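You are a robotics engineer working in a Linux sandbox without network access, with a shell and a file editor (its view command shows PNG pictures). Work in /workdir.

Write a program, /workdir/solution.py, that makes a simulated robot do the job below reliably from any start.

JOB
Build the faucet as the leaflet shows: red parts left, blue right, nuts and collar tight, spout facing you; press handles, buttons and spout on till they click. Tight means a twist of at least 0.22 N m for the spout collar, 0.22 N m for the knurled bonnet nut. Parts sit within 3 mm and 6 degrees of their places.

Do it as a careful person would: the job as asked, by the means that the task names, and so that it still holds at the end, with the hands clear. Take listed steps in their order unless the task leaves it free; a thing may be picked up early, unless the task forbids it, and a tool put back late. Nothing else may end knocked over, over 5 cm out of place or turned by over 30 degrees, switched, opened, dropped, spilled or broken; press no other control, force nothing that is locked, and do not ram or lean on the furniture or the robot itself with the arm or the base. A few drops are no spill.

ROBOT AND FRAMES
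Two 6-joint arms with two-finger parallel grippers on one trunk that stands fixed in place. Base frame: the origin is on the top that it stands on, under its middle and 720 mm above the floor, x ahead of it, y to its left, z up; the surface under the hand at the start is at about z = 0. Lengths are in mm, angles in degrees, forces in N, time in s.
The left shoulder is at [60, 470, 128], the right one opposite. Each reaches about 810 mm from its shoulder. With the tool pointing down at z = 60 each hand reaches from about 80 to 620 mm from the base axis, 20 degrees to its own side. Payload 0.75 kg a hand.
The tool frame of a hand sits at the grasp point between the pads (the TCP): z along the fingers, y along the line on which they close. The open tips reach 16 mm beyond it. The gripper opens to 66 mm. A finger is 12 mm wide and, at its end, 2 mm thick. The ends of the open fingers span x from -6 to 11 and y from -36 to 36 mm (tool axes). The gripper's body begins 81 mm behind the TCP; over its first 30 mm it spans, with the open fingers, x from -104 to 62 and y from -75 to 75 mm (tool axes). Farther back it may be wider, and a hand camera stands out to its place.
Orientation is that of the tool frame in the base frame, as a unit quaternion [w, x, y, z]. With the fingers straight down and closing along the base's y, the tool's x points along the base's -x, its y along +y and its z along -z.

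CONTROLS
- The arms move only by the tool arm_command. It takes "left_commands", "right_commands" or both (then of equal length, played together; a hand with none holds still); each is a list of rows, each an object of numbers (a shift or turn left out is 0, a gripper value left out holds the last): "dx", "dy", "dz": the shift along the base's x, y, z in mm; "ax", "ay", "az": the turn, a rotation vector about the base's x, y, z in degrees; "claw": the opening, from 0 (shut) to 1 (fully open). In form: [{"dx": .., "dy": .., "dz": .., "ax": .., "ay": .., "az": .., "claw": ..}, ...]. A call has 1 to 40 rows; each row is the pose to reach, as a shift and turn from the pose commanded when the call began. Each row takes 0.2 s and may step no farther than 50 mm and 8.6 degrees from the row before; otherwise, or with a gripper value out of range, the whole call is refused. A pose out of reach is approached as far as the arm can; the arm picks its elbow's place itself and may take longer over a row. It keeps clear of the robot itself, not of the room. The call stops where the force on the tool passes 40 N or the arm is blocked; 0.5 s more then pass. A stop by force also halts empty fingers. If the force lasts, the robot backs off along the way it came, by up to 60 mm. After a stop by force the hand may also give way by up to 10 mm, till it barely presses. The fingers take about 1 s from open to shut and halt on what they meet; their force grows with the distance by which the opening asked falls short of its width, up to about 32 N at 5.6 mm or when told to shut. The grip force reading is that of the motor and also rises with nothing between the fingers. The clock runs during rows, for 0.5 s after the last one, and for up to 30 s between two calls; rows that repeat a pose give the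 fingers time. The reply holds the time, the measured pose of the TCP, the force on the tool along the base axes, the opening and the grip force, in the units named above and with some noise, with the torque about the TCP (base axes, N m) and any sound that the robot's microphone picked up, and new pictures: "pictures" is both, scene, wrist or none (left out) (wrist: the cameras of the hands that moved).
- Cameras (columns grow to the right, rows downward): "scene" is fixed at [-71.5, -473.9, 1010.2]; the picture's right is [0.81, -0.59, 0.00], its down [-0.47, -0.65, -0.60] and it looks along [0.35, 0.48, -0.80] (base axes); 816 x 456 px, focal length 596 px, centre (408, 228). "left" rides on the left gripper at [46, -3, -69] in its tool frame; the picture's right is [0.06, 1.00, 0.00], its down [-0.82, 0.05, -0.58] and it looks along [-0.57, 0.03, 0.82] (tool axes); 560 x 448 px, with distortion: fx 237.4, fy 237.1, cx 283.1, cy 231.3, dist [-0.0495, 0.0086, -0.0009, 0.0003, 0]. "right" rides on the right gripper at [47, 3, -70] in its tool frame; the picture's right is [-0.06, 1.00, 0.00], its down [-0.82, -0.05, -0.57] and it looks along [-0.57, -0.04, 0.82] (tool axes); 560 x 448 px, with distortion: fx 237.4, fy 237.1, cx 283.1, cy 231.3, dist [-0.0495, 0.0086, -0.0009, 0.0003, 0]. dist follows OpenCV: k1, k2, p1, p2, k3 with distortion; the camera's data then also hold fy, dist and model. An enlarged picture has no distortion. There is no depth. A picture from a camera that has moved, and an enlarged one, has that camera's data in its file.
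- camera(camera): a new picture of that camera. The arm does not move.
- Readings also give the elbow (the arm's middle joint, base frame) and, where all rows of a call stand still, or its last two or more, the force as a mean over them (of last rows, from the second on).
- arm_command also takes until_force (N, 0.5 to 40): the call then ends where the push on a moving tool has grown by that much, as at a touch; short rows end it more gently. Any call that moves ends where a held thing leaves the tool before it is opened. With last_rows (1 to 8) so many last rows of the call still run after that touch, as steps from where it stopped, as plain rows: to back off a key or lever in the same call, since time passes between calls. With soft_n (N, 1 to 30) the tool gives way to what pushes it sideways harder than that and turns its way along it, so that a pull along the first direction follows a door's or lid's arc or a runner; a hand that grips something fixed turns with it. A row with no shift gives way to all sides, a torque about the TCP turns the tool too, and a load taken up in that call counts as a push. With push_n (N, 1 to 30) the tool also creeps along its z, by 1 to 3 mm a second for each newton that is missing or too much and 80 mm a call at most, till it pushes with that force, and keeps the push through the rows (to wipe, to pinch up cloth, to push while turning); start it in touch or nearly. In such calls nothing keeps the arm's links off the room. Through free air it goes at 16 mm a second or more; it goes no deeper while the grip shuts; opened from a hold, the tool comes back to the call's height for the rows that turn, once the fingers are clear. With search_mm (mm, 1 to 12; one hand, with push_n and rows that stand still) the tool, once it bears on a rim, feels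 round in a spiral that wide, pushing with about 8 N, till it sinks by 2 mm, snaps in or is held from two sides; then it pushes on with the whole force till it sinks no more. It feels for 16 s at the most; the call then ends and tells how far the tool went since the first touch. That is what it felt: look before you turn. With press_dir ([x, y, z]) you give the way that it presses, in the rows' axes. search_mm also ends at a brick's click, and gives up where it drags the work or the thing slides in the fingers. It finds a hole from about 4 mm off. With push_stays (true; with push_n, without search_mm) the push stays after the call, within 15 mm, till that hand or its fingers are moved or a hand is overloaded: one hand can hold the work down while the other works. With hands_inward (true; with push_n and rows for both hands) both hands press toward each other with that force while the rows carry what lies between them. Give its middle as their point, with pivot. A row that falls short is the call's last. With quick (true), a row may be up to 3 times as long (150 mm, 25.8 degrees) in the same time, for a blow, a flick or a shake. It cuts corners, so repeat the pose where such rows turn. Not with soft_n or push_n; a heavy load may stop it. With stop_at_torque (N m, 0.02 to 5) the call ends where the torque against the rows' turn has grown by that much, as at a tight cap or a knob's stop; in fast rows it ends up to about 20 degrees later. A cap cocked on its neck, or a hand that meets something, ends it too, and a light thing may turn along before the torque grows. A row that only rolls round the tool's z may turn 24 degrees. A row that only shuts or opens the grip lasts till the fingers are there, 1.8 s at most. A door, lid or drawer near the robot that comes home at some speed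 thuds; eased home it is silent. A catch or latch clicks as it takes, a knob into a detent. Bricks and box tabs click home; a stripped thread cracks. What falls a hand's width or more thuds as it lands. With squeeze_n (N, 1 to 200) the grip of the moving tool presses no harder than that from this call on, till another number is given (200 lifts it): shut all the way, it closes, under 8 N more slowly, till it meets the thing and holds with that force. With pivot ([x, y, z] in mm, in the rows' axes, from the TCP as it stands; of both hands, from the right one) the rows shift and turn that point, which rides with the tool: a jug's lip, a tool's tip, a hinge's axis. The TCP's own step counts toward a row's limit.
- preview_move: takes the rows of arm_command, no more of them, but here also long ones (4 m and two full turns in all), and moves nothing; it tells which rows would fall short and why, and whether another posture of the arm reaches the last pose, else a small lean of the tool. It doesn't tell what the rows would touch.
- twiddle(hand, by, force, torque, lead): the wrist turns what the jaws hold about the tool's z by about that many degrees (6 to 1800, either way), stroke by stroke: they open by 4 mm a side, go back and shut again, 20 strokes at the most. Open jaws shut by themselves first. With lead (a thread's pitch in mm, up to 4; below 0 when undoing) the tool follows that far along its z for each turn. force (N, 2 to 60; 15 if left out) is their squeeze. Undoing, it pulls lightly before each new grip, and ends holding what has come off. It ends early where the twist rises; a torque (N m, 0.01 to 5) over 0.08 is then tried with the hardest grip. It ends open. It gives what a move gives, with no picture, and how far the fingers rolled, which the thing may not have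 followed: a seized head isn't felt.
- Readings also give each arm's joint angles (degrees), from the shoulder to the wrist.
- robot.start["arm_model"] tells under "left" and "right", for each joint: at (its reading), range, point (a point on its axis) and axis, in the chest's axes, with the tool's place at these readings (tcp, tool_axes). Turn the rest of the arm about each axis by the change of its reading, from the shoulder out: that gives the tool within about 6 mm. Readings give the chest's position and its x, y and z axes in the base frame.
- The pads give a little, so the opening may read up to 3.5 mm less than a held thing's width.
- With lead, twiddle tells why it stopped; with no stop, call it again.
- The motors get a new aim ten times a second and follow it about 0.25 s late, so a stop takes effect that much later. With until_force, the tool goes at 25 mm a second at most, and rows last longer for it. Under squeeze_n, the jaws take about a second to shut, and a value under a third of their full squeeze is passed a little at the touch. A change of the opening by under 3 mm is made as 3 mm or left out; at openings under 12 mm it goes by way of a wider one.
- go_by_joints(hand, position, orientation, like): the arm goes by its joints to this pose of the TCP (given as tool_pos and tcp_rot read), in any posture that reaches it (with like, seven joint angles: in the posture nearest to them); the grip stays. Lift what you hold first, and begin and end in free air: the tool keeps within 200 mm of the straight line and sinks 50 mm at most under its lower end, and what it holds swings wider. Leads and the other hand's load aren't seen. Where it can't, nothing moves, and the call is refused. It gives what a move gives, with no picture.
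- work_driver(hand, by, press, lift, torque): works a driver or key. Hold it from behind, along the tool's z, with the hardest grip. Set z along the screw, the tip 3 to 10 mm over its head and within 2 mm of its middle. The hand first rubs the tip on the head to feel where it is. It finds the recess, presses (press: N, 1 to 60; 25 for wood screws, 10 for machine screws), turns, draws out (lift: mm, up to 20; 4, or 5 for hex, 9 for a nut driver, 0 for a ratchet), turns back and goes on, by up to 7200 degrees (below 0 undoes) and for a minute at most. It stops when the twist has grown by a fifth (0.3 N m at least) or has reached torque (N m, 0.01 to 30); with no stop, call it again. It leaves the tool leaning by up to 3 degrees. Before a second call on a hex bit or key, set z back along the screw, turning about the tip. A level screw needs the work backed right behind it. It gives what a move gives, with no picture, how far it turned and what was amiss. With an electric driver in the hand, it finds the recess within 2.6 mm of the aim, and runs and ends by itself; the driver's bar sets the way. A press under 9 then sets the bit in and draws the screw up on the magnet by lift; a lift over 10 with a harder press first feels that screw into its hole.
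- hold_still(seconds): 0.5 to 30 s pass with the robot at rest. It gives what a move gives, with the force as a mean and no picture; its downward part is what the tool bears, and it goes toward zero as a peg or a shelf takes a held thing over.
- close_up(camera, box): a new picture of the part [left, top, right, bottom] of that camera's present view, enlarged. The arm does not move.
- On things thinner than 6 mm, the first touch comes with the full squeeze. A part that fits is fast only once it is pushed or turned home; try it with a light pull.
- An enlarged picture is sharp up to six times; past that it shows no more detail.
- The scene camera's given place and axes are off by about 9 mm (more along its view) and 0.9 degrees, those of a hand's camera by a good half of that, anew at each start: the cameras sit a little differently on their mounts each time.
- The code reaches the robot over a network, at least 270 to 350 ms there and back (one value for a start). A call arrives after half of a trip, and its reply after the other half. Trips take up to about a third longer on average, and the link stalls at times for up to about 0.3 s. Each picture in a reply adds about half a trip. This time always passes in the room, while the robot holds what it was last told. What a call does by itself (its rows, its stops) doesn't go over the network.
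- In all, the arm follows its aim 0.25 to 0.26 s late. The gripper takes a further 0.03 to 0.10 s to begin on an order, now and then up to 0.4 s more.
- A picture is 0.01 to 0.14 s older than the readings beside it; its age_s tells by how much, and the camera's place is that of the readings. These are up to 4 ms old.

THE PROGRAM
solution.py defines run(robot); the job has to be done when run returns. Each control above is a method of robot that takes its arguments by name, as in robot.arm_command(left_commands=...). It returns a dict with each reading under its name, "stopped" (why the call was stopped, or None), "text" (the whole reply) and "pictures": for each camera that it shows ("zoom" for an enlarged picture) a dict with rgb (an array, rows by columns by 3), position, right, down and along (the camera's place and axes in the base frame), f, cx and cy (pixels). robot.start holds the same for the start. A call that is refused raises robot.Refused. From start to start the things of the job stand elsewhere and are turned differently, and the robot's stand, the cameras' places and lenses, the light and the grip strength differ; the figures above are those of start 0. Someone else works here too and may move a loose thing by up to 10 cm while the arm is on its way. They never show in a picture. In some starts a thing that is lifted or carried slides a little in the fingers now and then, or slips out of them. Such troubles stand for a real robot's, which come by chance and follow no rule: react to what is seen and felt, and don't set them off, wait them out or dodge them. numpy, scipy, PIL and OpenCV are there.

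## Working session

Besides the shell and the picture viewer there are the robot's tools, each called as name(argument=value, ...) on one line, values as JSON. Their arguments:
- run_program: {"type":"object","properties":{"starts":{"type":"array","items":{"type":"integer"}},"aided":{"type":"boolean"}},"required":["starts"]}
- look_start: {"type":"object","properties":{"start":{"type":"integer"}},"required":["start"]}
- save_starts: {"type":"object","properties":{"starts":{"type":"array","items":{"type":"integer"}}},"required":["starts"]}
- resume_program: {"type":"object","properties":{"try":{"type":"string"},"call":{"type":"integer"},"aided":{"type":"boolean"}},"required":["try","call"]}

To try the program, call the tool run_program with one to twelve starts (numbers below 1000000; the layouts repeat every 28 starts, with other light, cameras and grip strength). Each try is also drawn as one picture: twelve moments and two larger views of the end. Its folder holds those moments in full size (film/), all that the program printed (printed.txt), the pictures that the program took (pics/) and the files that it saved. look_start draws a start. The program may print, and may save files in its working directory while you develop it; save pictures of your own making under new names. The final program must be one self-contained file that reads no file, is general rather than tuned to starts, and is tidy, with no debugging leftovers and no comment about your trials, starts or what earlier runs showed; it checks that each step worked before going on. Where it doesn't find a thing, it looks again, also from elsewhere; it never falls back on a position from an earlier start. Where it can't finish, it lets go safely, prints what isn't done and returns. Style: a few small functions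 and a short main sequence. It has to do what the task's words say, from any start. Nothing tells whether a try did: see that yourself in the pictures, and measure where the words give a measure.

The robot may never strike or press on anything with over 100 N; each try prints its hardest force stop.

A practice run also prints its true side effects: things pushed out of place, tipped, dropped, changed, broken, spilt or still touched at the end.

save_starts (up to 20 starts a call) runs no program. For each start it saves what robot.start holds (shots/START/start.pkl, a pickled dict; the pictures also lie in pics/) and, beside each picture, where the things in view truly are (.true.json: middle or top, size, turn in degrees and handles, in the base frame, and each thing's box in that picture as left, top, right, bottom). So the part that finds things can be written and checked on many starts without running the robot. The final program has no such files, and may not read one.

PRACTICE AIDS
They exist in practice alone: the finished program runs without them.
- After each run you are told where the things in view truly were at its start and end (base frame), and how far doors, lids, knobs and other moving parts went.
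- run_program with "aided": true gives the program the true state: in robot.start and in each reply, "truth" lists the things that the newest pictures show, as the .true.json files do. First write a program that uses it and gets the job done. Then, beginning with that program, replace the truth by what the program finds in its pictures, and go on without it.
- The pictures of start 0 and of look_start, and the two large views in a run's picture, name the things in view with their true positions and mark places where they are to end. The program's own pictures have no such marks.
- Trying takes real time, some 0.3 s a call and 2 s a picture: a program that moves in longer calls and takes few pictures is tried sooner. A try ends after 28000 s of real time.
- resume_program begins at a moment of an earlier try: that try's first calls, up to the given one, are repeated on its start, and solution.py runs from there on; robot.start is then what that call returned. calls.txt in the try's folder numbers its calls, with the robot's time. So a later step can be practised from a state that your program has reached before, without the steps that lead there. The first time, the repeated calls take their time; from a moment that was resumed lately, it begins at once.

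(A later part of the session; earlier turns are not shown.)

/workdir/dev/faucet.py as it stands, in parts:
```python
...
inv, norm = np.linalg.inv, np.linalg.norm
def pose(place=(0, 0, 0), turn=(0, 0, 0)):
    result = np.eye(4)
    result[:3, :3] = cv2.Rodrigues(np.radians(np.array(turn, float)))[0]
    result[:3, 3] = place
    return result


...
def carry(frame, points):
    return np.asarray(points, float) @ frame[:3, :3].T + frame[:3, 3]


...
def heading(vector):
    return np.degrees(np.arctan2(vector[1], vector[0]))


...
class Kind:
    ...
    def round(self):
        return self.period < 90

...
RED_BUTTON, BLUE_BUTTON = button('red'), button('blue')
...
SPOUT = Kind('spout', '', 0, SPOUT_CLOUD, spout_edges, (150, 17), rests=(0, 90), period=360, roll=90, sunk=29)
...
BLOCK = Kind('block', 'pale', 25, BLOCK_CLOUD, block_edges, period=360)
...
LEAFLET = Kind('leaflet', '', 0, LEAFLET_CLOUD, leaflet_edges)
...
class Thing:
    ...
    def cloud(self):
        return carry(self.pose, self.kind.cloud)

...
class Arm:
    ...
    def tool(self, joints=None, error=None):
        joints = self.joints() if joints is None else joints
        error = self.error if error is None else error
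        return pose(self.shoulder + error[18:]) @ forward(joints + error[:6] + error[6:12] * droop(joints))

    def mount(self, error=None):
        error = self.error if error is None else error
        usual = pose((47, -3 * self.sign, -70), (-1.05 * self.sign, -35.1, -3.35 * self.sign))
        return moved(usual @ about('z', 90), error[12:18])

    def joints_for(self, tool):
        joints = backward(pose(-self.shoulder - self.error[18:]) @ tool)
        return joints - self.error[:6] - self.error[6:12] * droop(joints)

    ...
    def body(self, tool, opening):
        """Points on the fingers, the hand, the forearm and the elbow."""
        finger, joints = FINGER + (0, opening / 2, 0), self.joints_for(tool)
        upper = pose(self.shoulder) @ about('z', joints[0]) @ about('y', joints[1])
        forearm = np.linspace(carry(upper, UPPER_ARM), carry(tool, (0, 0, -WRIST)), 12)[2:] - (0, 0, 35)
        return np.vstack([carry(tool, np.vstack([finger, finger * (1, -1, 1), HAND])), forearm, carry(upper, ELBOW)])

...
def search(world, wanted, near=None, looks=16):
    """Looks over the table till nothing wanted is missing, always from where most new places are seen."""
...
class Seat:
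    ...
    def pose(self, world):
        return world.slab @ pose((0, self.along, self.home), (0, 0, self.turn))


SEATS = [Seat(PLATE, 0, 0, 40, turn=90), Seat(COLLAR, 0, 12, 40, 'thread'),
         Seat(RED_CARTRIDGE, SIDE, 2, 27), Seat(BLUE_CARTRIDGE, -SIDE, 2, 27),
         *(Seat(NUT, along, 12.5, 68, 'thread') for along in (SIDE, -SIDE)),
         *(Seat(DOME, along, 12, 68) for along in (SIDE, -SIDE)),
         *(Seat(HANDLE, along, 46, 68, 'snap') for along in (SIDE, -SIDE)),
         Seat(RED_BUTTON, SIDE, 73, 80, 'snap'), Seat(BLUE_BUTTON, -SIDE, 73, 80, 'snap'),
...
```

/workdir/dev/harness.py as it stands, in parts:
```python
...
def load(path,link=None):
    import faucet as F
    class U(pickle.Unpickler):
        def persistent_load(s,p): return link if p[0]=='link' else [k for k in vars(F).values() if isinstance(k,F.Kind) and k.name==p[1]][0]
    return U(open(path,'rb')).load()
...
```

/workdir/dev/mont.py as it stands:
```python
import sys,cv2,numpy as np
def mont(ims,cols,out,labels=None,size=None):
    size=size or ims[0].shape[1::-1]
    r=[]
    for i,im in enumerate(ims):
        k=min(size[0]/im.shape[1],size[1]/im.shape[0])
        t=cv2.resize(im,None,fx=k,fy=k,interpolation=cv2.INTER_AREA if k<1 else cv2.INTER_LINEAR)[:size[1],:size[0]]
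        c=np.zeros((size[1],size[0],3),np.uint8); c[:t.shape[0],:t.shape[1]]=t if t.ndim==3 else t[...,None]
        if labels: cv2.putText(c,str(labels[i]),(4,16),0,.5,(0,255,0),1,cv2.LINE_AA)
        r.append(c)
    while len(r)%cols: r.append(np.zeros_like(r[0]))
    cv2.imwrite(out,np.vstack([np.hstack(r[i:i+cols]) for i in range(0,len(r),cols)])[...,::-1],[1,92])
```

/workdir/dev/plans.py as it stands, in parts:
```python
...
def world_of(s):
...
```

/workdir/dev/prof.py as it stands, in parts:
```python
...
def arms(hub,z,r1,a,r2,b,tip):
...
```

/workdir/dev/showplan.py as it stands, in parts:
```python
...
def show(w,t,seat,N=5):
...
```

View /workdir/out/a.jpg

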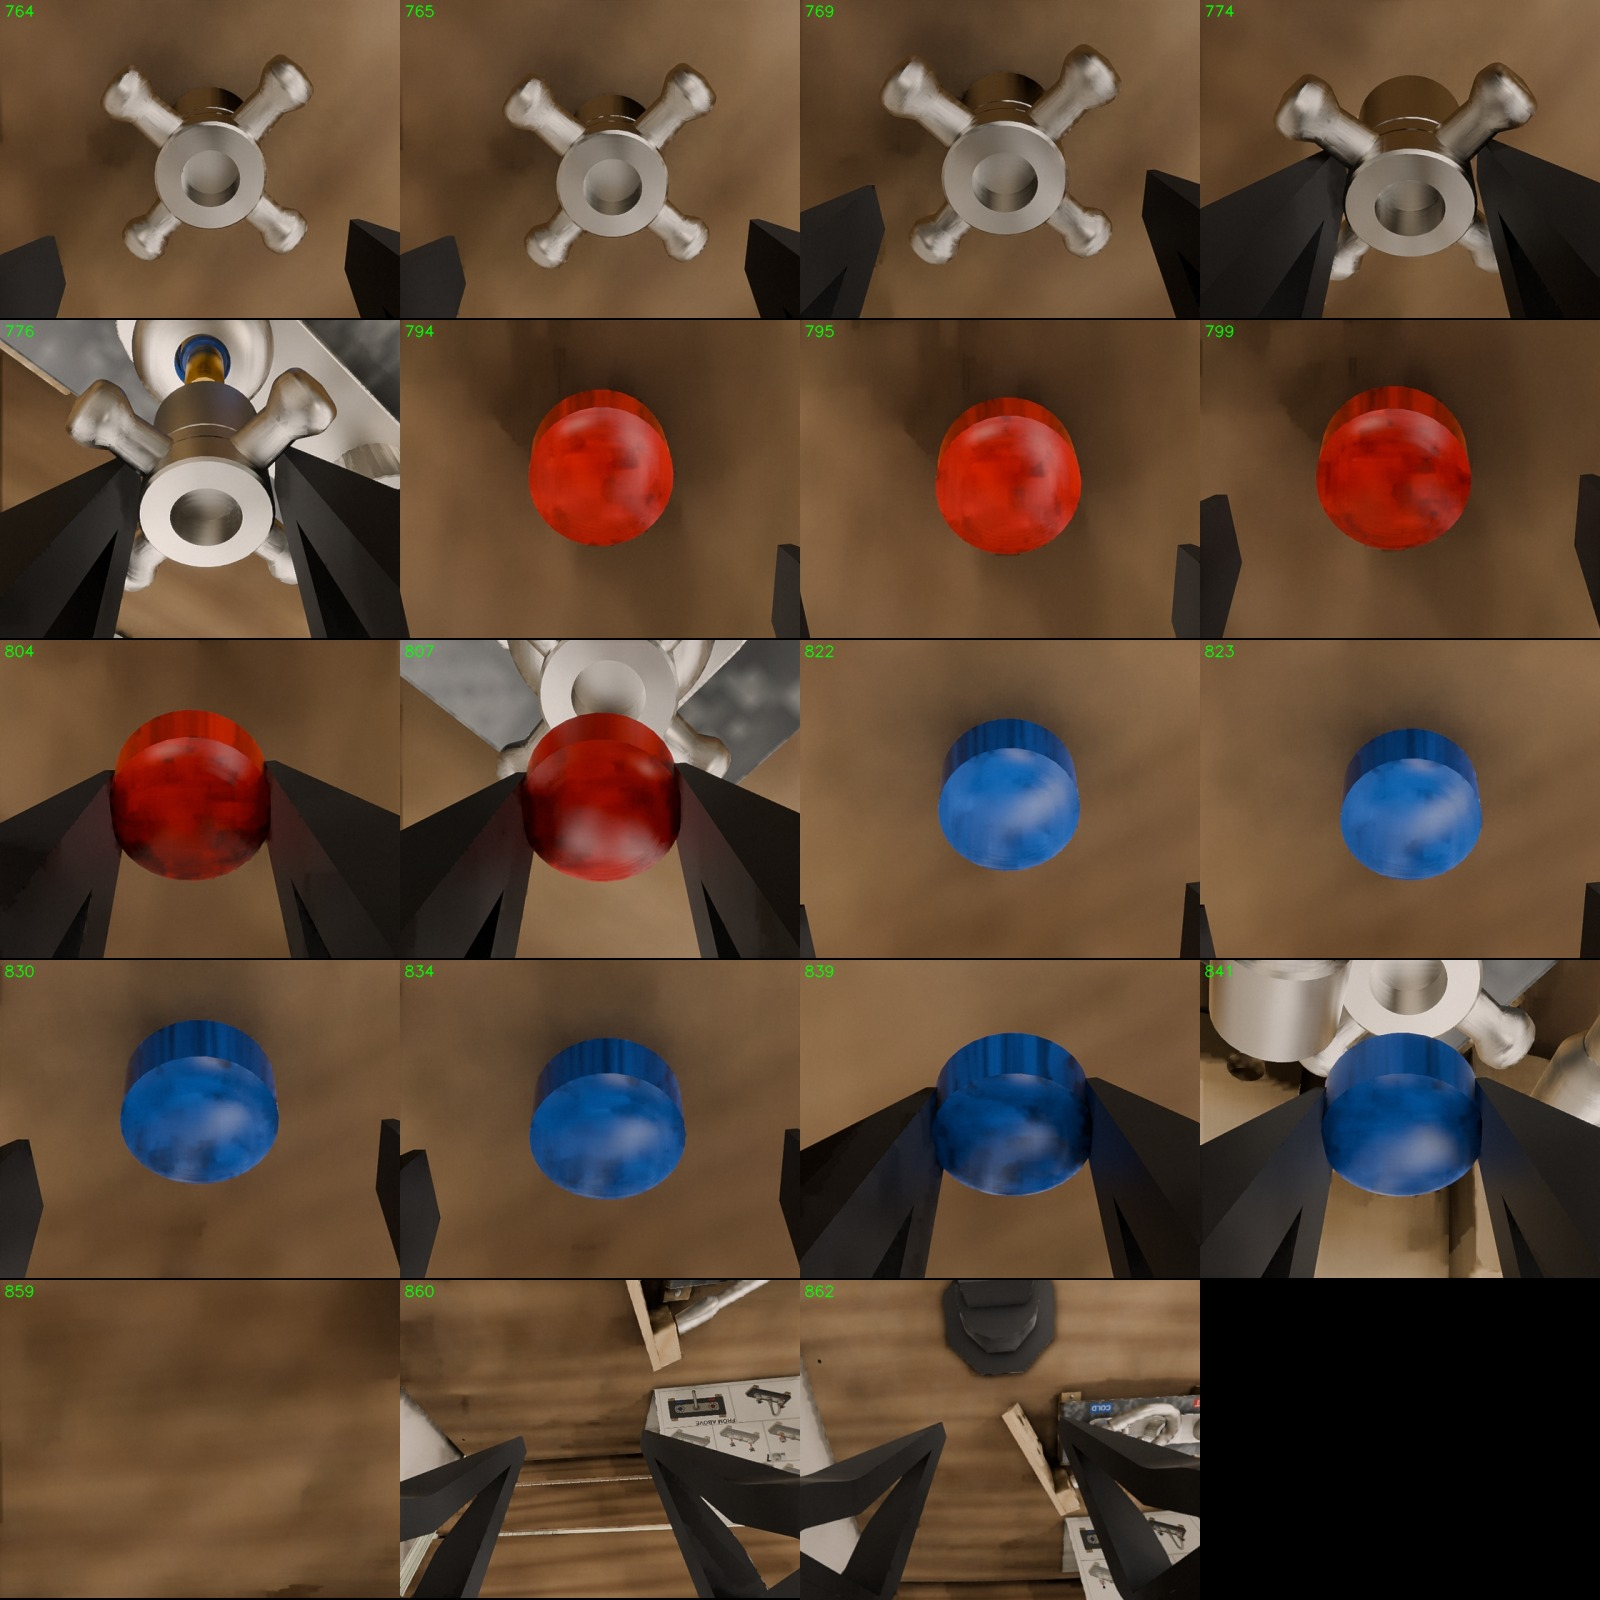

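View /workdir/out/b.jpg

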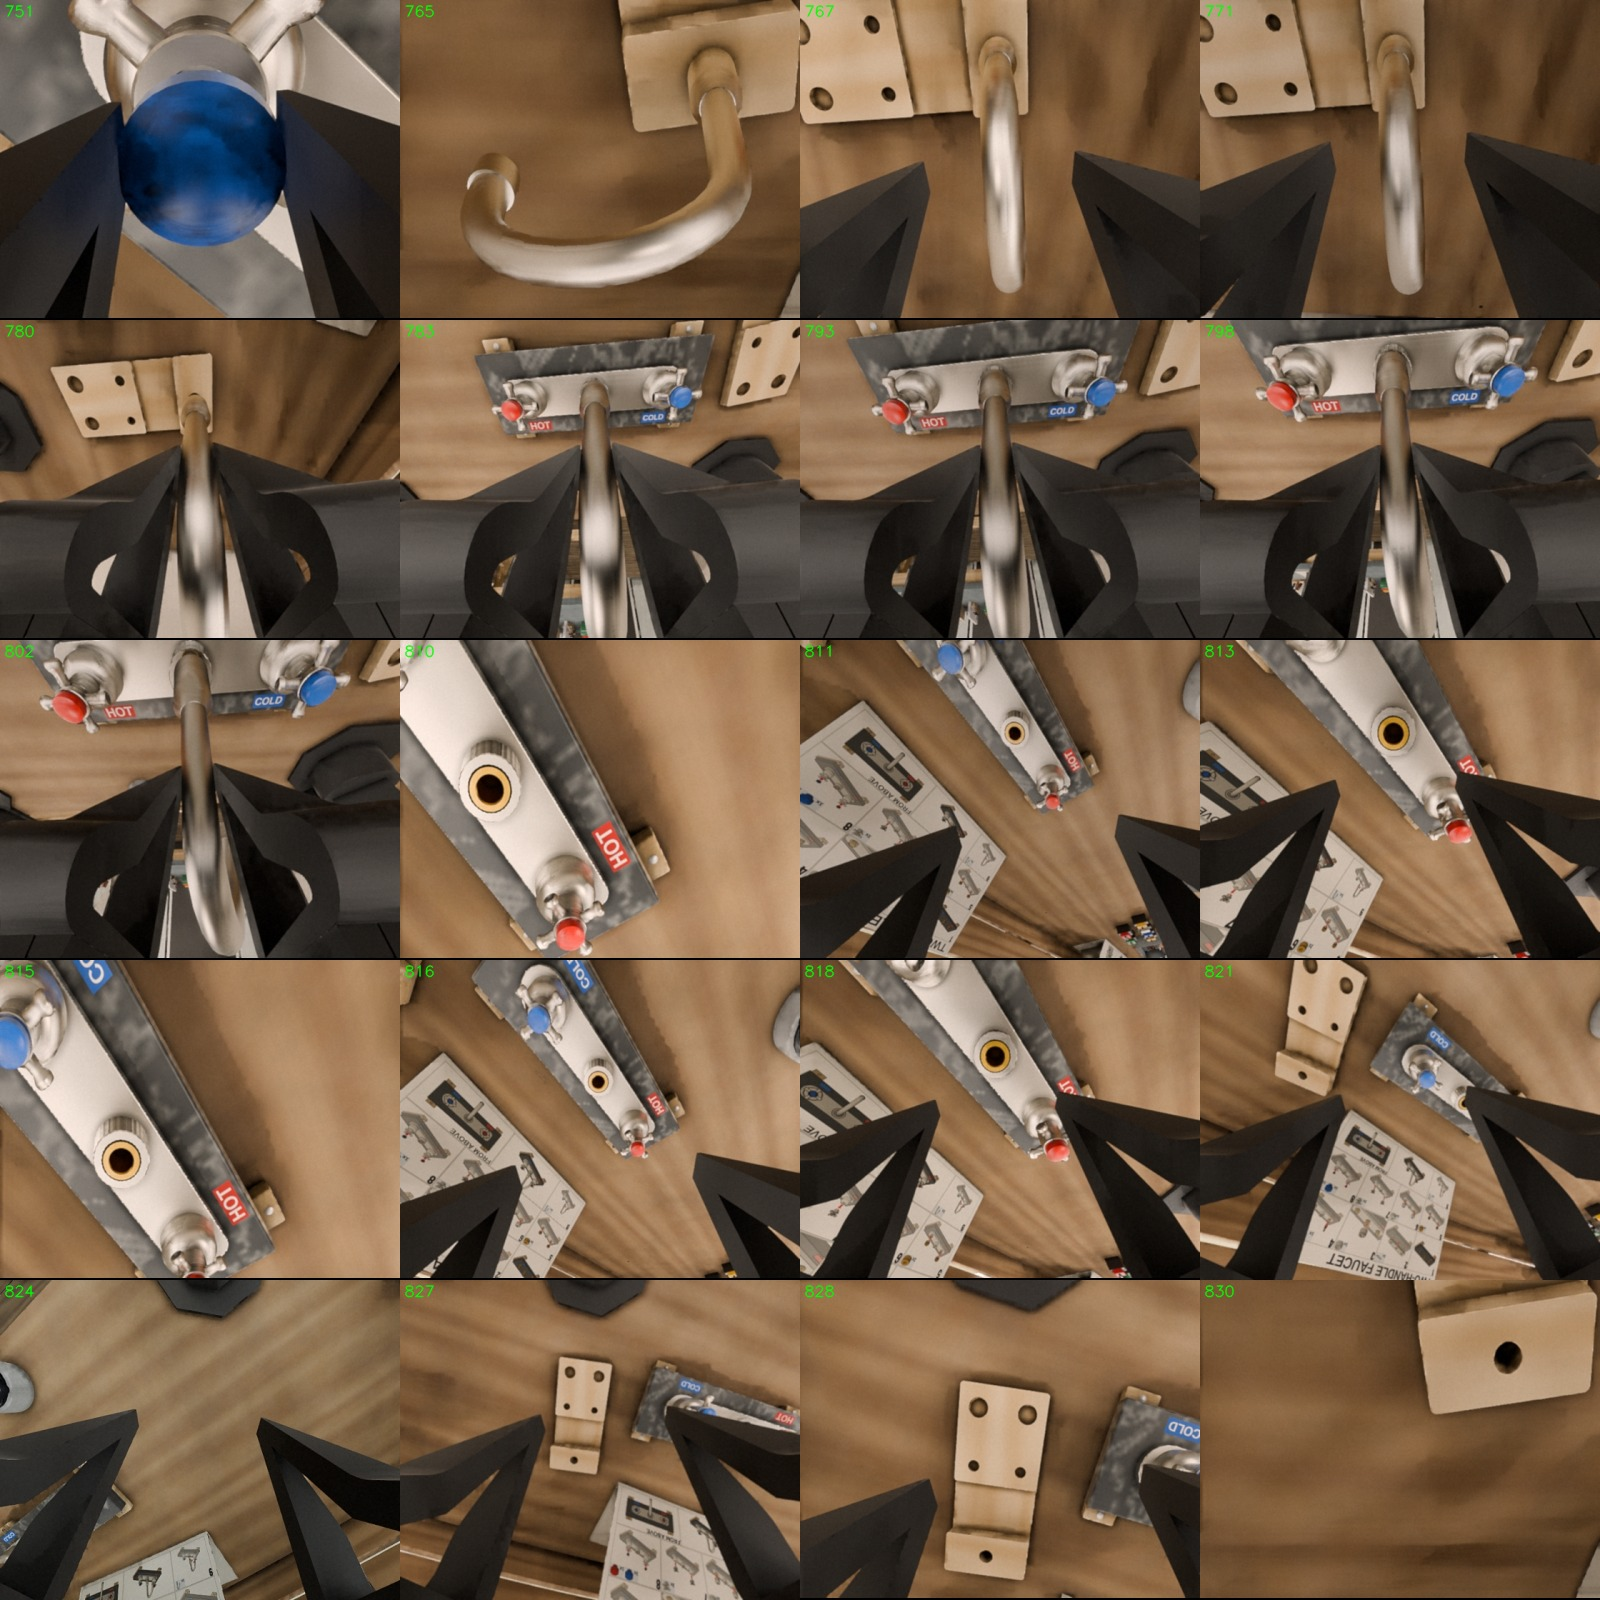

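```bash
cd /workdir; cat > /tmp/t.py <<'E'
from off import *
import json,plans
def eye_of(f):
    j=json.load(open(f)); T=np.eye(4); T[:3,0],T[:3,1],T[:3,2],T[:3,3]=j['right'],j['down'],j['along'],j['position']; return T,j
w=plans.world_of(17); arm=w.arms[1]
print([(t.kind.name,t.pose[:3,3].round(),round(heading(t.pose[:,0]))) for t in w.things if t.kind in(SPOUT,BLOCK,BLUE_BUTTON)])
sp=[t for t in w.things if t.kind is SPOUT][0]; tree=cKDTree(sp.cloud())
for n in (822,823,830,834,839,841,859):
    T,j=eye_of(f'runs/045_start157/pics/{n}_zoom.json'); tool=T@inv(arm.mount()); pts=arm.body(tool,44); d=tree.query(pts)[0]
    print(n,tool[:3,3].round(),'x',tool[:3,0].round(2),'z',tool[:3,2].round(2),'gap %.0f'%d.min(),carry(inv(tool),pts[d.argmin()]).round(), arm.joints_for(tool).round())
for t in w.things:
    if t.kind not in (SPOUT,BLOCK,BLUE_BUTTON,LEAFLET): t.pose=pose((0,0,-200))
t=[t for t in w.things if t.kind is BLUE_BUTTON][0]
from showplan import show
show(w,t,SEATS[11])
E
dev/py /tmp/t.py; grep -n "close_up" runs/045_start157/calls.txt | sed -n '150,190p' | tr '\n' ';'
```

```text
[('blue button', array([ 342., -583.,    0.]), 74), ('spout', array([ 404., -445.,   10.]), -90), ('block', array([ 319., -445.,    0.]), 0)]
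822 [ 339. -582.   63.] x [-0.85  0.5  -0.19] z [ 0.17 -0.1  -0.98] gap 13 [-36.  62. -80.] [-21.  -8. 133.  -3.  44.  11.]
823 [ 338. -582.   62.] x [-0.85  0.5  -0.19] z [ 0.16 -0.1  -0.98] gap 14 [-36.  62. -80.] [-21.  -8. 133.  -3.  44.  12.]
830 [ 346. -583.   38.] x [-0.85  0.49 -0.19] z [ 0.16 -0.09 -0.98] gap 9 [-36.  48. -91.] [-21.  -3. 134.  -3.  39.  12.]
834 [ 343. -582.   41.] x [-0.85  0.5  -0.17] z [ 0.15 -0.08 -0.99] gap 9 [-36.  48. -91.] [-21.  -3. 134.  -2.  40.  12.]
839 [ 345. -581.   57.] x [-0.85  0.49 -0.18] z [ 0.15 -0.09 -0.98] gap 8 [-36.  48. -80.] [-20.  -6. 132.  -3.  43.  12.]
841 [ 288. -294.  183.] x [-0.69  0.69 -0.2 ] z [ 0.12 -0.16 -0.98] gap 147 [-105.  -26.  -98.] [ 46. -12. 113. -12.  81.  93.]
859 [ 372. -484.  324.] x [-0.97  0.03 -0.24] z [ 0.24 -0.01 -0.97] gap 85 [ -2. -22.  16.] [ -3. -16.  89.   0.  93.  -1.]
   blue button right cost 1.8 (1.7 hid 0.0, 0.0) lean 0 open 44 h 19 slant 0.00 [ 285. -290.  123.] tilt 0 1s
974:974 2281.2 s close_up;977:977 2289.3 s close_up;981:981 2297.6 s close_up;984:984 2303.9 s close_up;1024:1024 2408.0 s close_up;1028:1028 2424.7 s close_up;1031:1031 2430.3 s close_up;1034:1034 2436.7 s close_up;1037:1037 2441.6 s close_up;1041:1041 2451.2 s close_up;1044:1044 2456.4 s close_up;1048:1048 2469.7 s close_up;1051:1051 2475.0 s close_up;1055:1055 2483.9 s close_up;1058:1058 2489.3 s close_up;1061:1061 2497.2 s close_up;1065:1065 2510.1 s close_up;1068:1068 2516.7 s close_up;1071:1071 2522.6 s close_up;1075:1075 2533.3 s close_up;1078:1078 2539.2 s close_up;1122:1122 2669.6 s close_up;1126:1126 2686.3 s close_up;1129:1129 2692.0 s close_up;1132:1132 2697.7 s close_up;1136:1136 2712.2 s close_up;1141:1141 2727.1 s close_up;1144:1144 2731.8 s close_up;1194:1194 2915.1 s close_up;1199:1199 2927.9 s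 close_up;1202:1202 2933.8 s close_up;1206:1206 2942.0 s close_up;1210:1210 2950.1 s close_up;1214:1214 2961.0 s close_up;1219:1219 2974.6 s close_up;1222:1222 2981.4 s close_up;1225:1225 2986.8 s close_up;1229:1229 2995.7 s close_up;1232:1232 3001.8 s close_up;1235:1235 3009.5 s close_up;1238:1238 3018.0 s close_up;
```

```bash
cd /workdir; ls runs/045_start157/film; python3 - <<'E'
import cv2,glob,sys
sys.path.insert(0,'dev'); from mont import mont
fs=sorted(glob.glob('runs/045_start157/film/*'))
ims=[cv2.imread(f)[...,::-1] for f in fs]; print([i.shape for i in ims])
h,w=ims[0].shape[:2]
mont([ims[i][int(h*.25):int(h*.95),int(w*.3):int(w*.85)] for i in (0,5,6,7)],2,'out/a.jpg',[fs[i][-14:] for i in (0,5,6,7)],(800,570))
E
```

```text
00_0s.png
01_92s.png
02_220s.png
03_462s.png
04_882s.png
05_1214s.png
06_1663s.png
07_2273s.png
08_3103s.png
09_3627s.png
10_4238s.png
11_4753s.png
[(400, 640, 3), (400, 640, 3), (400, 640, 3), (400, 640, 3), (400, 640, 3), (400, 640, 3), (400, 640, 3), (400, 640, 3), (400, 640, 3), (400, 640, 3), (400, 640, 3), (400, 640, 3)]
```

View /workdir/out/a.jpg

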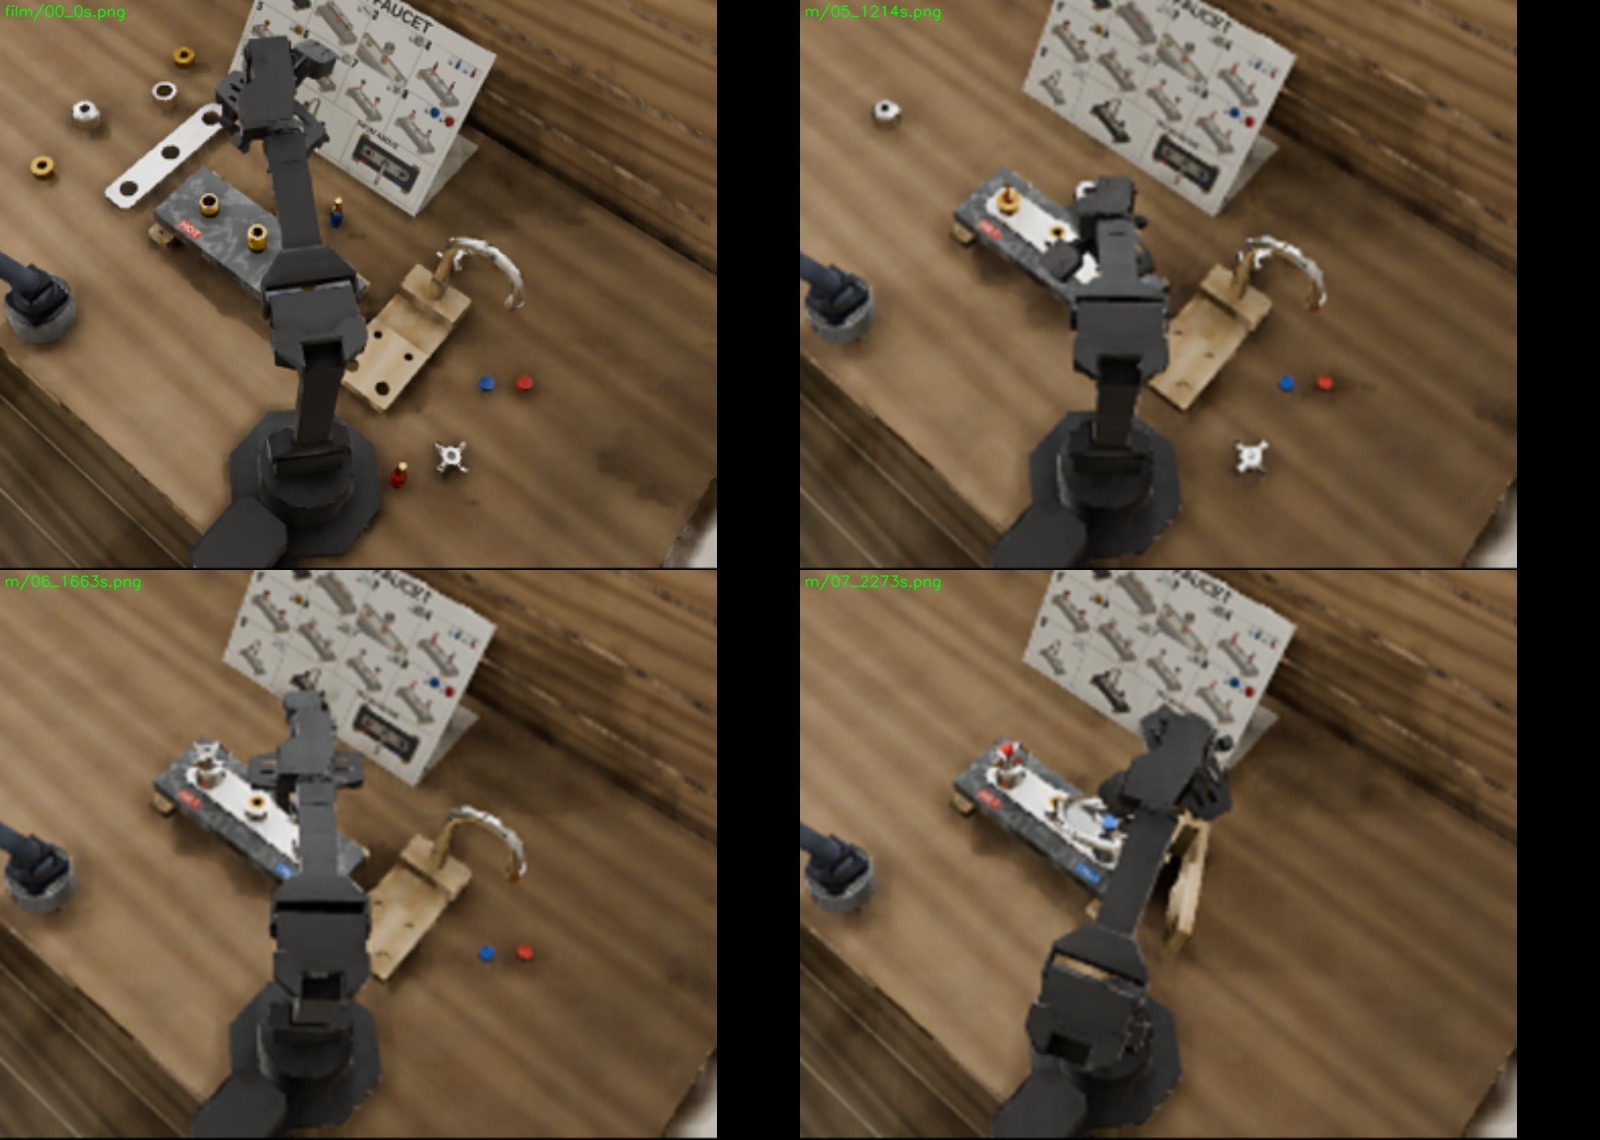

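```bash
cd /workdir; sed -n 700,751p runs/045_start162/calls.txt | awk '{printf "%s %s %.1f; ", $1,$4, $2-p; p=$2} END{print ""}'; cat > /tmp/t.py <<'E'
from off import *
import json,plans
def eye_of(f):
    j=json.load(open(f)); T=np.eye(4); T[:3,0],T[:3,1],T[:3,2],T[:3,3]=j['right'],j['down'],j['along'],j['position']; return T,j
w=plans.world_of(22); arm=w.arms[1]
for n in (765,767,771,780,783,793,798,802,810):
    T,j=eye_of(f'runs/045_start162/pics/{n}_zoom.json'); print(n,T[:3,3],j['f'],j['cx'],j['cy'])
ims=[cv2.imread(f'runs/045_start162/pics/{n}_zoom.png')[...,::-1] for n in (783,793,798,802)]
mont(ims,2,'out/a.jpg',size=(800,640))
E
dev/py /tmp/t.py
```

```text
700 arm_command 1596.4; 701 arm_command 1.5; 702 arm_command 1.2; 703 arm_command 1.2; 704 arm_command 1.7; 705 arm_command 3.0; 706 close_up 0.3; 707 arm_command 5.0; 708 close_up 0.3; 709 arm_command 1.7; 710 arm_command 1.7; 711 arm_command 1.6; 712 close_up 0.3; 713 arm_command 4.1; 714 arm_command 1.4; 715 arm_command 1.4; 716 arm_command 1.2; 717 arm_command 3.3; 718 arm_command 1.8; 719 arm_command 3.1; 720 arm_command 1.8; 721 close_up 0.3; 722 arm_command 8.0; 723 arm_command 5.0; 724 close_up 0.3; 725 arm_command 2.1; 726 arm_command 1.6; 727 arm_command 1.7; 728 arm_command 1.4; 729 arm_command 1.4; 730 arm_command 1.8; 731 arm_command 17.3; 732 arm_command 1.6; 733 arm_command 1.8; 734 close_up 0.4; 735 arm_command 17.7; 736 arm_command 1.4; 737 arm_command 1.8; 738 close_up 0.4; 739 arm_command 21.3; 740 arm_command 1.6; 741 arm_command 1.9; 742 close_up 0.3; 743 arm_command 4.5; 744 arm_command 1.4; 745 arm_command 1.3; 746 arm_command 3.4; 747 arm_command 1.1; 748 arm_command 6.5; 749 arm_command 1.2; 750 close_up 0.3; 751 close_up 1.3; 
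765 [ 339.4 -446.   384.2] 697.1 363.7 590.7
767 [ 441.8 -372.4  340.8] 442.9 275.4 312.0
771 [ 440.6 -367.8  318.5] 401.4 274.9 276.5
780 [ 438.  -361.5  295.3] 227.4 273.1 221.0
783 [ 334.7 -146.   346.6] 227.4 273.1 221.0
793 [ 342.5 -144.9  305.8] 227.4 273.1 221.0
798 [ 346.1 -147.3  293.8] 227.4 273.1 221.0
802 [ 353.1 -147.1  280.4] 227.4 275.1 222.0
810 [ 199.1 -230.   436.8] 646.1 185.6 604.7
```

View /workdir/out/a.jpg

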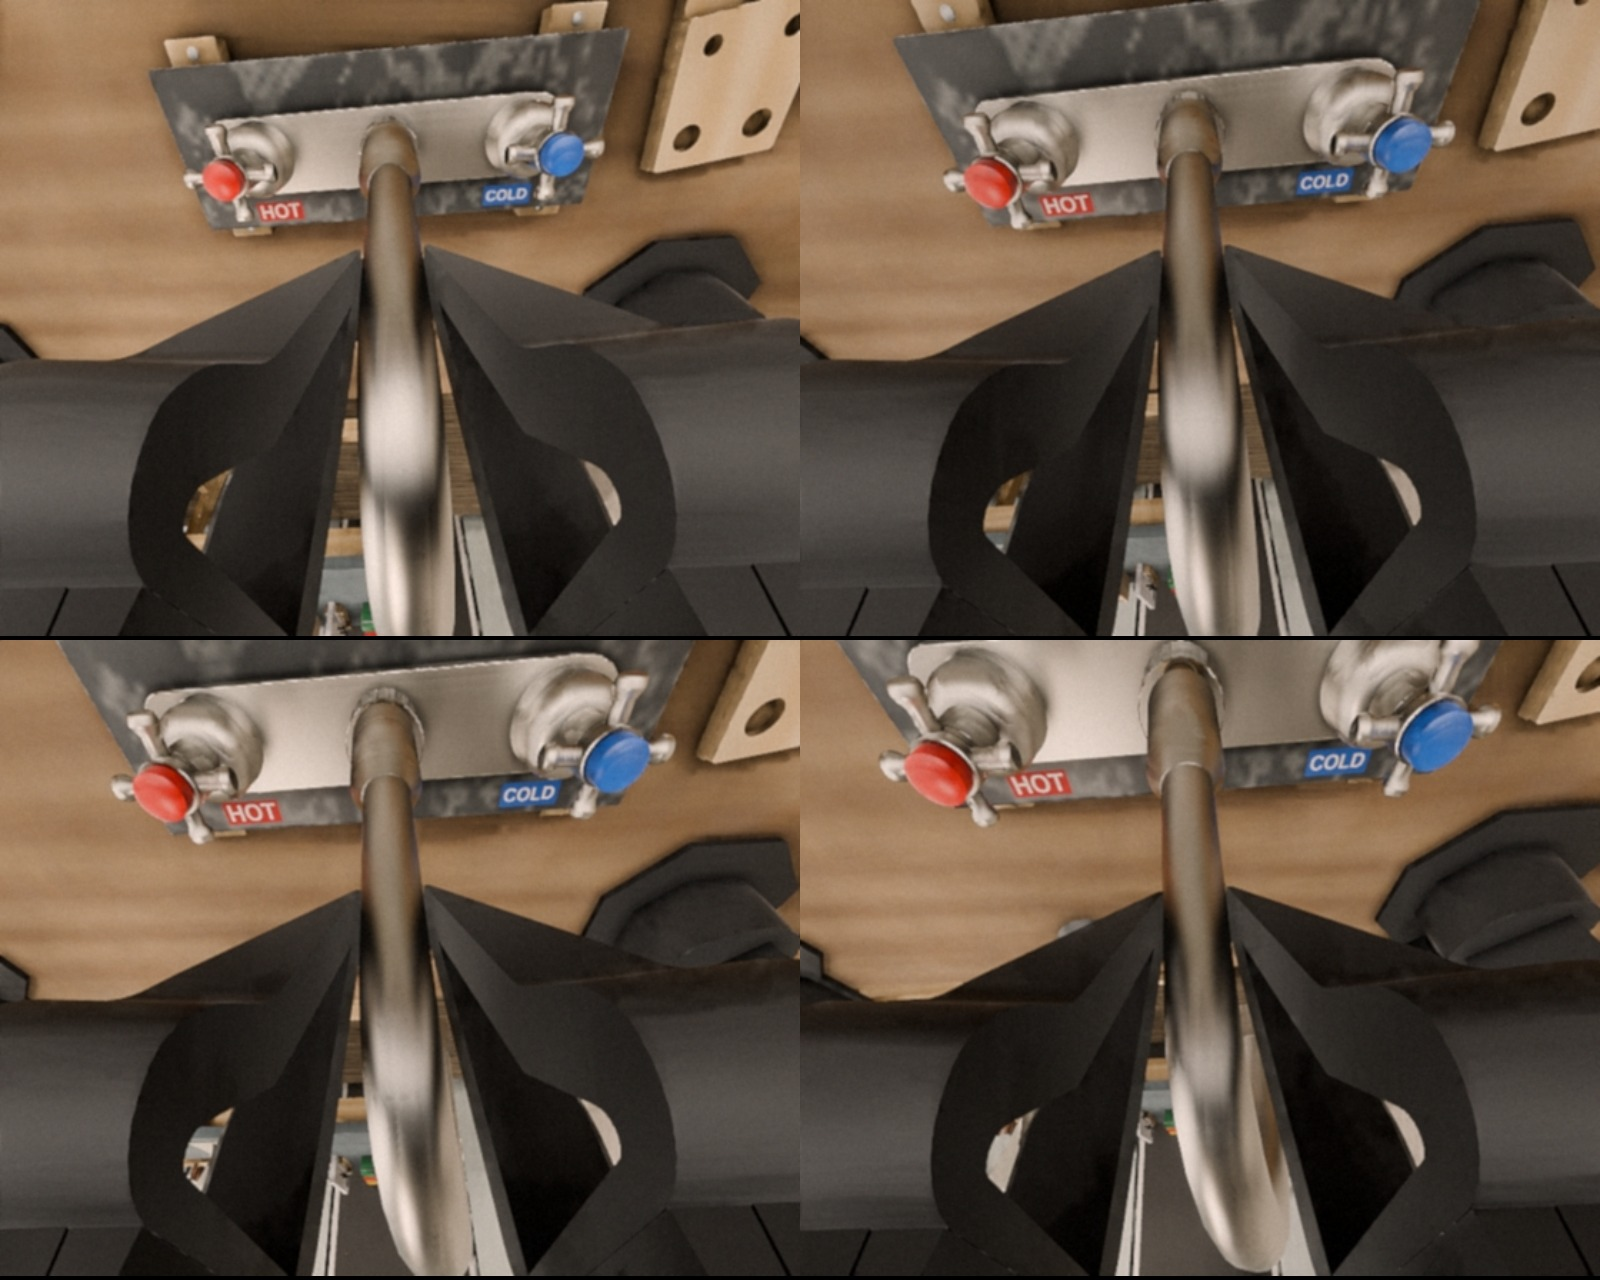

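```bash
cd /workdir; for d in runs/03[5-9]_* runs/04[0-4]_*; do [ -f $d/dbg.txt ] || continue; python3 - $d <<'E'
import sys,re
L=open(sys.argv[1]+'/dbg.txt').read().split('\n'); cur=None; out=[]
for l in L:
    m=re.search(r'PLAN (.*?) \[',l)
    if m:
        cur=m.group(1)
        if cur=='spout': out.append('|P lean '+re.search(r'lean (\d+)',l).group(1)+re.search(r'tilts (\S+)',l).group(1).replace('>0',':').rjust(4))
    if cur!='spout': continue
    if 'LOWER' in l:
        v=[float(x) for x in re.search(r'\[([^\]]*)\]',l.split('LOWER')[1]).group(1).split()]
        out.append(('from' if 'from' in l else 'to')+'(%.1f,%.1f,%.0f)'%tuple(v[:3]))
    elif 'press' in l and 'went' in l:
        v=[float(x) for x in re.search(r'went \[([^\]]*)\]',l).group(1).split()]; f=re.search(r'press (\d+)',l).group(1)
        out.append(('S' if 'search_mm' in l else 'p'+f)+'[%.0f]'%v[2]+('*' if 'snap' in l else ''))
    elif 'PRINT' in l: out.append('!'+l.split('PRINT')[1][14:44])
if out: print(sys.argv[1][5:],' '.join(out)[:420])
E
done
```

```text
035_start35 |P lean 0 2>2 p1[0] |P lean 40  3: from(-0.1,-0.4,31) p5[-15] to(-0.6,0.9,1) p12[-1] p20[-3]* p1[0]
035_start38 |P lean 0 2>2 p1[0] |P lean 30  2: from(-8.0,5.9,43) p5[-0] S[-4] p5[-0] S[-2] p5[0] S[-4] p5[0] ! the spout does not go on. from(0.2,-0.1,34) to(0.9,-0.6,1) p1[-0] |P lean 40  3: from(-0.4,0.6,32) to(0.4,0.2,2) p12[-1] p20[-4]* p1[-1]
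035_start40 |P lean 0  2: from(-0.1,0.5,33) to(-0.9,0.2,3) p12[-2] p20[-1]* p1[-0]
035_start44 |P lean 0 2>2 p1[-0] |P lean 30  2: from(0.1,-0.3,33) to(0.2,-0.2,2) p12[-1] p20[-1]* p1[-0]
036_start39 |P lean 0  2: from(0.3,-0.0,33) to(-0.5,0.2,2) p12[-1] p20[-1]* p1[-0]
036_start42 |P lean 0 2>2 p1[0] |P lean 30  1: from(-6.1,8.2,40) p5[1] S[-2] p5[-0] S[-3] p5[-0] S[-2] p5[-0] ! the spout does not go on. from(-0.4,0.7,33) to(0.3,-0.0,1) p1[0] |P lean 40  2: from(0.4,-0.6,34) to(0.1,-0.3,2) p12[-2] p20[-3]* p1[-1]
036_start43 |P lean 0 2>2 p1[0] |P lean 30  3: from(-4.9,4.1,44) p5[0] S[-3] p5[0] S[-2] p5[-0] S[-2] p5[-0] ! the spout does not go on. from(0.5,0.3,35) p5[0] S[-10] p5[-2] S[-11] p5[-0] to(11.0,3.5,-2) p1[-1] |P lean 40  3: from(-5.1,9.7,40) p5[-0] S[-2] p5[0] S[-2] p5[0] S[-2] p5[0] ! the spout does not go on. from(-0.3,-0.2,33) p5[-0] S[-9] p5[-0] S[-3] p5[-1] to(-3.2,0.1,3) p1[-0] |P lean 30  3: from(2.6,-0.5,39) p5[-0] S[-
036_start45 |P lean 0  2: from(0.1,0.4,33) to(0.6,-0.3,3) p12[-2] p20[-1]* p1[-0]
036_start46 |P lean 0  1: from(-4.4,4.5,35) p5[-3] p5[-0] S[-7] to(5.0,0.3,22) ! the spout is not on its seat. ! the spout was not found. ! the spout was not found. ! the spout was not found. ! the spout was not found. ! the spout was not found. ! the spout was not found.
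036_start47 |P lean 0 2>2 p1[0] |P lean 30  1: from(-9.0,7.0,43) p5[0] S[-2] p5[-0] S[-1] p5[-1] S[-2] p5[-0] ! the spout does not go on. from(-0.2,-0.2,34) p5[-0] to(1.8,-2.2,2) p1[-0] |P lean 40  3: ! the right arm was stopped: st from(1.1,-0.1,33) p5[-0] S[-8] to(5.3,-4.3,-1) p1[0] |P lean 52  3: from(-4.0,3.0,36) p5[-1] S[-4] p5[0] S[-2] p5[1] S[-2] p5[2] ! the spout does not go on. from(-0.0,0.6,33) to(0.4,0.8,0) p1[-2] ! t
036_start48 |P lean 64  2: ! the left arm was stopped: sto from(0.9,1.8,27) p5[-0] S[-2] p5[0] S[-3] p5[-0] S[-1] p5[-1] ! the spout does not go on. ! the left arm was stopped: sto ! the left arm was stopped: sto ! the left arm was stopped: sto ! the left arm was stopped: sto ! the left arm was stopped: sto
036_start49 |P lean 0 1>1 p1[-0] |P lean 30  1: from(0.5,-0.1,32) to(-1.0,0.4,2) p12[-1] p20[-3]* p1[-0]
037_start42 |P lean 0 2>2 p1[0] |P lean 30  1: from(-0.5,-0.1,33) p5[0] S[-4] p5[-1] S[-4] p5[-0] S[-3] p5[-0] !s not go on from(-0.8,1.8,35) p5[-0] S[-4] p5[-0] S[-17] p5[-7] to(-4.9,-4.9,-0) p1[0] |P lean 40  2: ! not get to the spout |P lean 52  2: from(0.0,0.9,34) p5[-0] S[-4] p5[0] S[-3] p5[0] S[-3] p5[-1] !s not go on from(0.3,0.5,32) p5[-0] S[-4] p5[-1] S[-4] p5[0] S[-4] p5[-0] !ds(w)
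037_start43 |P lean 0 2>2 p1[0] |P lean 30  1: from(0.2,0.3,33) p5[-0] S[-8] p5[0] to(-1.8,0.3,3) p1[0] |P lean 30  3: from(0.3,0.9,35) p5[-3] p5[-0] to(1.4,-0.6,1) p1[-0] |P lean 30  3: from(-0.7,0.4,33) p5[-0] S[-9] to(-0.2,-1.3,-1) p1[0] |P lean 30  3: from(0.9,-0.0,32) p5[0] S[-4] p5[0] S[-4] p5[0] S[-4] p5[-0] !s not go on from(-0.8,0.5,33) p5[0] S[-3] p5[0] S[-26] to(-11.3,8.4,-6) p1[-0] |P lean 40  2: from(-0.2,-0.8,33) p
037_start46 |P lean 0  1: !not between the fingers !not where it was seen !not where it was seen !not where it was seen !not where it was seen !not where it was seen !not where it was seen !not where it was seen !not where it was seen !not where it was seen
037_start47 |P lean 0 2>2 p1[-0] |P lean 30  2: from(0.4,-1.1,33) p5[0] S[-4] p5[-0] S[-3] p5[-0] S[-5] p5[-0] !s not go on from(-1.5,0.3,33) p5[-0] S[-14] p5[-1] S[-9] to(2.0,-5.8,-5) p1[-0] |P lean 30  3: from(-0.0,0.5,34) p5[-0] S[-3] p5[0] S[-4] p5[-0] S[-4] p5[-0] !s not go on from(0.2,-0.4,32) p5[0] S[-4] p5[-0] S[-20] p5[-6] to(-4.1,-3.0,-3) p1[0] |P lean 52  2: from(-0.7,0.6,33) p5[-1] to(2.2,-0.2,1) p1[-1] |P lean 30  2
038_start56 |P lean 40  2: from(0.1,-1.7,35) to(-0.8,-1.1,2) p12[-2] p20[-2]* p1[-0]
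038_start57 |P lean 0  2: from(-0.5,1.0,33) p5[-0] S[-26] to(6.4,5.1,0) p12[-1] p20[-3]* p1[-0]
038_start58 |P lean 0 2>2 p1[-0] |P lean 30  1: from(-0.6,-0.4,32) to(-0.6,1.6,2) p12[-1] p20[-3]* p1[-0]
038_start59 |P lean 0  2: from(0.4,-0.6,34) to(-0.1,0.1,2) p12[-1] p20[-1]* p1[-0]
038_start60 |P lean 0  2: from(1.4,1.4,33) to(-0.1,0.3,3) p12[-2] p20[-1]* p1[0]
038_start71 |P lean 0 2>2 p1[-0] |P lean 30  2: from(0.4,0.2,33) to(-0.4,1.4,3) p12[-3] p20[-3]* p1[-0]
038_start74 |P lean 0  1: from(0.4,0.1,33) to(0.6,-0.2,3) p12[-1] p20[-2]* p1[-0]
038_start76 |P lean 64  1: from(0.7,0.7,33) p5[0] S[-3] p5[0] S[-26] to(4.2,8.7,-0) p12[-1] p20[-1]* p1[-0] p1[0] p1[0] p1[-0] p1[0] ! the spout does not face the r p1[-0] p1[-0] p1[-0] p1[-0] ! the spout does not face the r p1[0] p1[-0] p1[-0] p1[-0] ! the spout does not face the r p1[-0] p1[-0] p1[-0] p1[-0] ! the spout does not face the r p1[-0] p1[0] p1[-0] p1[-0] ! the spout does not face the r p1[-0] p1[0] p1[0] p1[-0] ! t
040_start69 |P lean 0  2: from(-0.6,0.0,30) to(-0.6,0.2,-0) p1[-0] p12[-1] p20[-5]* p1[-0]
041_start104 |P lean 30 1>1 p1[-0] |P lean 40  2: from(0.6,-0.1,30) to(-0.2,2.2,-2) p1[-0] p12[-1] p20[-2]* p1[-0]
041_start106 |P lean 0  2: from(-0.5,-0.7,30) to(0.1,-0.4,1) p1[-0] p12[-1] p20[-4]* p1[-0]
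041_start108 |P lean 0 2>2 p1[-0] |P lean 30  1: from(-0.1,-0.3,31) to(-0.1,0.6,1) p1[-2] p12[-1] p20[-3]* p1[-0]
041_start109 |P lean 0  2: from(0.7,-0.1,28) to(0.4,0.5,-1) p1[0] p12[-1] p20[-2]* p1[-0]
041_start110 |P lean 0 2>2 p1[-0] |P lean 30  1: from(0.3,-0.0,32) to(0.3,0.1,-0) p1[-1] p12[-1] p20[-5]* p1[-0]
041_start90 |P lean 0 2>2 p1[0] |P lean 40  2: from(0.5,-1.1,28) p5[-4] to(0.5,5.5,-3) p1[-0] p12[-1] p20[-4]* p1[-0]
041_start92 |P lean 0 2>2 p1[-0] |P lean 30  2: from(0.6,-0.6,32) to(-0.1,0.2,-1) p1[-0] p12[-1] p20[-5]* p1[-0]
041_start96 |P lean 0  2: from(0.1,-0.8,31) to(0.4,0.9,-1) p1[0] p12[-1] p20[-1]* p1[-0]
041_start97 |P lean 0  1: from(-0.4,-0.9,28) to(0.2,-0.6,1) p1[-1] p12[-1] p20[-1]* p1[-0]
041_start98 |P lean 0 2>2 p1[-0] |P lean 30  1: from(-0.7,0.8,29) to(0.5,0.0,0) p1[-1] p12[-2] p20[-6]* p1[-0]
042_start122 |P lean 0 2>2 p1[0] |P lean 30  2:
042_start129 |P lean 0  1:
044_start134 |P lean 0  2: ! dropped on purpose. |P lean 7092>90 p2[-4] p1[-0] |P lean 70 90: from(0.0,-0.8,30) to(0.4,-0.3,1) p1[-2] p12[-1] p20[-2]* p1[-0]
044_start135 |P lean 0 1>1 p1[0] |P lean 40  1: ! dropped on purpose. ! the spout cannot be gripped w |P lean 7891>90 p2[-7] p1[-0] |P lean 70 90: from(1.1,0.5,30) to(-0.5,-0.1,-1) p1[0] p1[-0] p12[-2] p20[-6]* p1[-1]
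044_start136 |P lean 0 1>1 p1[-0] |P lean 30  1: ! dropped on purpose. ! the spout was not found. |P lean 11099>90 ! the spout is not between the  |P lean 110105>90 p2[-1] p1[-0] |P lean 64 90: ! the spout is not between the  |P lean 64 92: from(2.4,0.0,34) p5[-0] S[-4] p5[-0] S[-2] p5[-0] S[1] p5[-1] from(2.5,0.4,33) p5[-0] S[-4] p5[-0] S[1] p5[-1] S[-2] p5[0] from(1.2,1.7,33) p5[-0] S[-1] p5[-0] S[-1] p5[0] S[-2] p5[0] from(1.6
044_start137 |P lean 0  2: ! dropped on purpose. |P lean 64 92: from(0.1,-0.9,29) to(-0.4,0.2,0) p1[-1] p12[-1] p20[-2]* p1[-0]
044_start141 |P lean 0  2: ! dropped on purpose. |P lean 9092>90 p2[-4] p1[-0] |P lean 70 90: from(0.7,-0.1,31) to(0.3,0.1,-1) p1[-0] p12[-1] p20[-4]* p1[-0]
044_start143 |P lean 0  2: ! the spout binds in its hole. |P lean 30  2: ! dropped on purpose. |P lean 70 95: from(1.0,0.2,30) to(-0.4,0.2,-0) p1[-0] p12[-1] p20[-7]* p1[-0]
044_start146 |P lean 0 2>2 p1[0] |P lean 40  2: ! dropped on purpose. |P lean 64 92: from(1.0,-1.1,29) to(0.2,0.1,-1) p1[-0] p12[-1] p20[-3]* p1[-0]
044_start149 |P lean 0 1>1 p1[-0] |P lean 40  1: ! dropped on purpose. |P lean 52 93: from(-0.8,0.3,31) p5[-0] S[-2] p5[0] S[-2] p5[-0] S[-2] p5[0] from(-0.4,-1.1,29) to(1.1,-0.8,1) p1[-0] p1[-0] p12[-1] p20[-4]* p1[-1]
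044_start150 |P lean 0 2>2 p1[-0] |P lean 30  2: ! dropped on purpose. |P lean 70 85: from(1.0,-0.1,31) p5[-0] S[-0] p5[-0] S[-2] p5[-0] S[-1] p5[0] to(0.6,-7.9,2) p1[0] ! the spout is not where it was ! the spout is not where it was ! the spout is not where it was ! the spout is not where it was ! the spout is not where it was ! the spout is not where it was ! the spout is not where it was ! the spout is not where it was ! the s
044_start151 |P lean 0  2: ! dropped on purpose. ! the spout cannot be gripped w ! the spout cannot be gripped w ! the spout cannot be gripped w ! the spout cannot be gripped w ! the spout cannot be gripped w ! the spout cannot be gripped w ! the spout cannot be gripped w ! the spout cannot be gripped w ! the spout cannot be gripped w ! the spout cannot be gripped w ! spout cannot be gripped where
```

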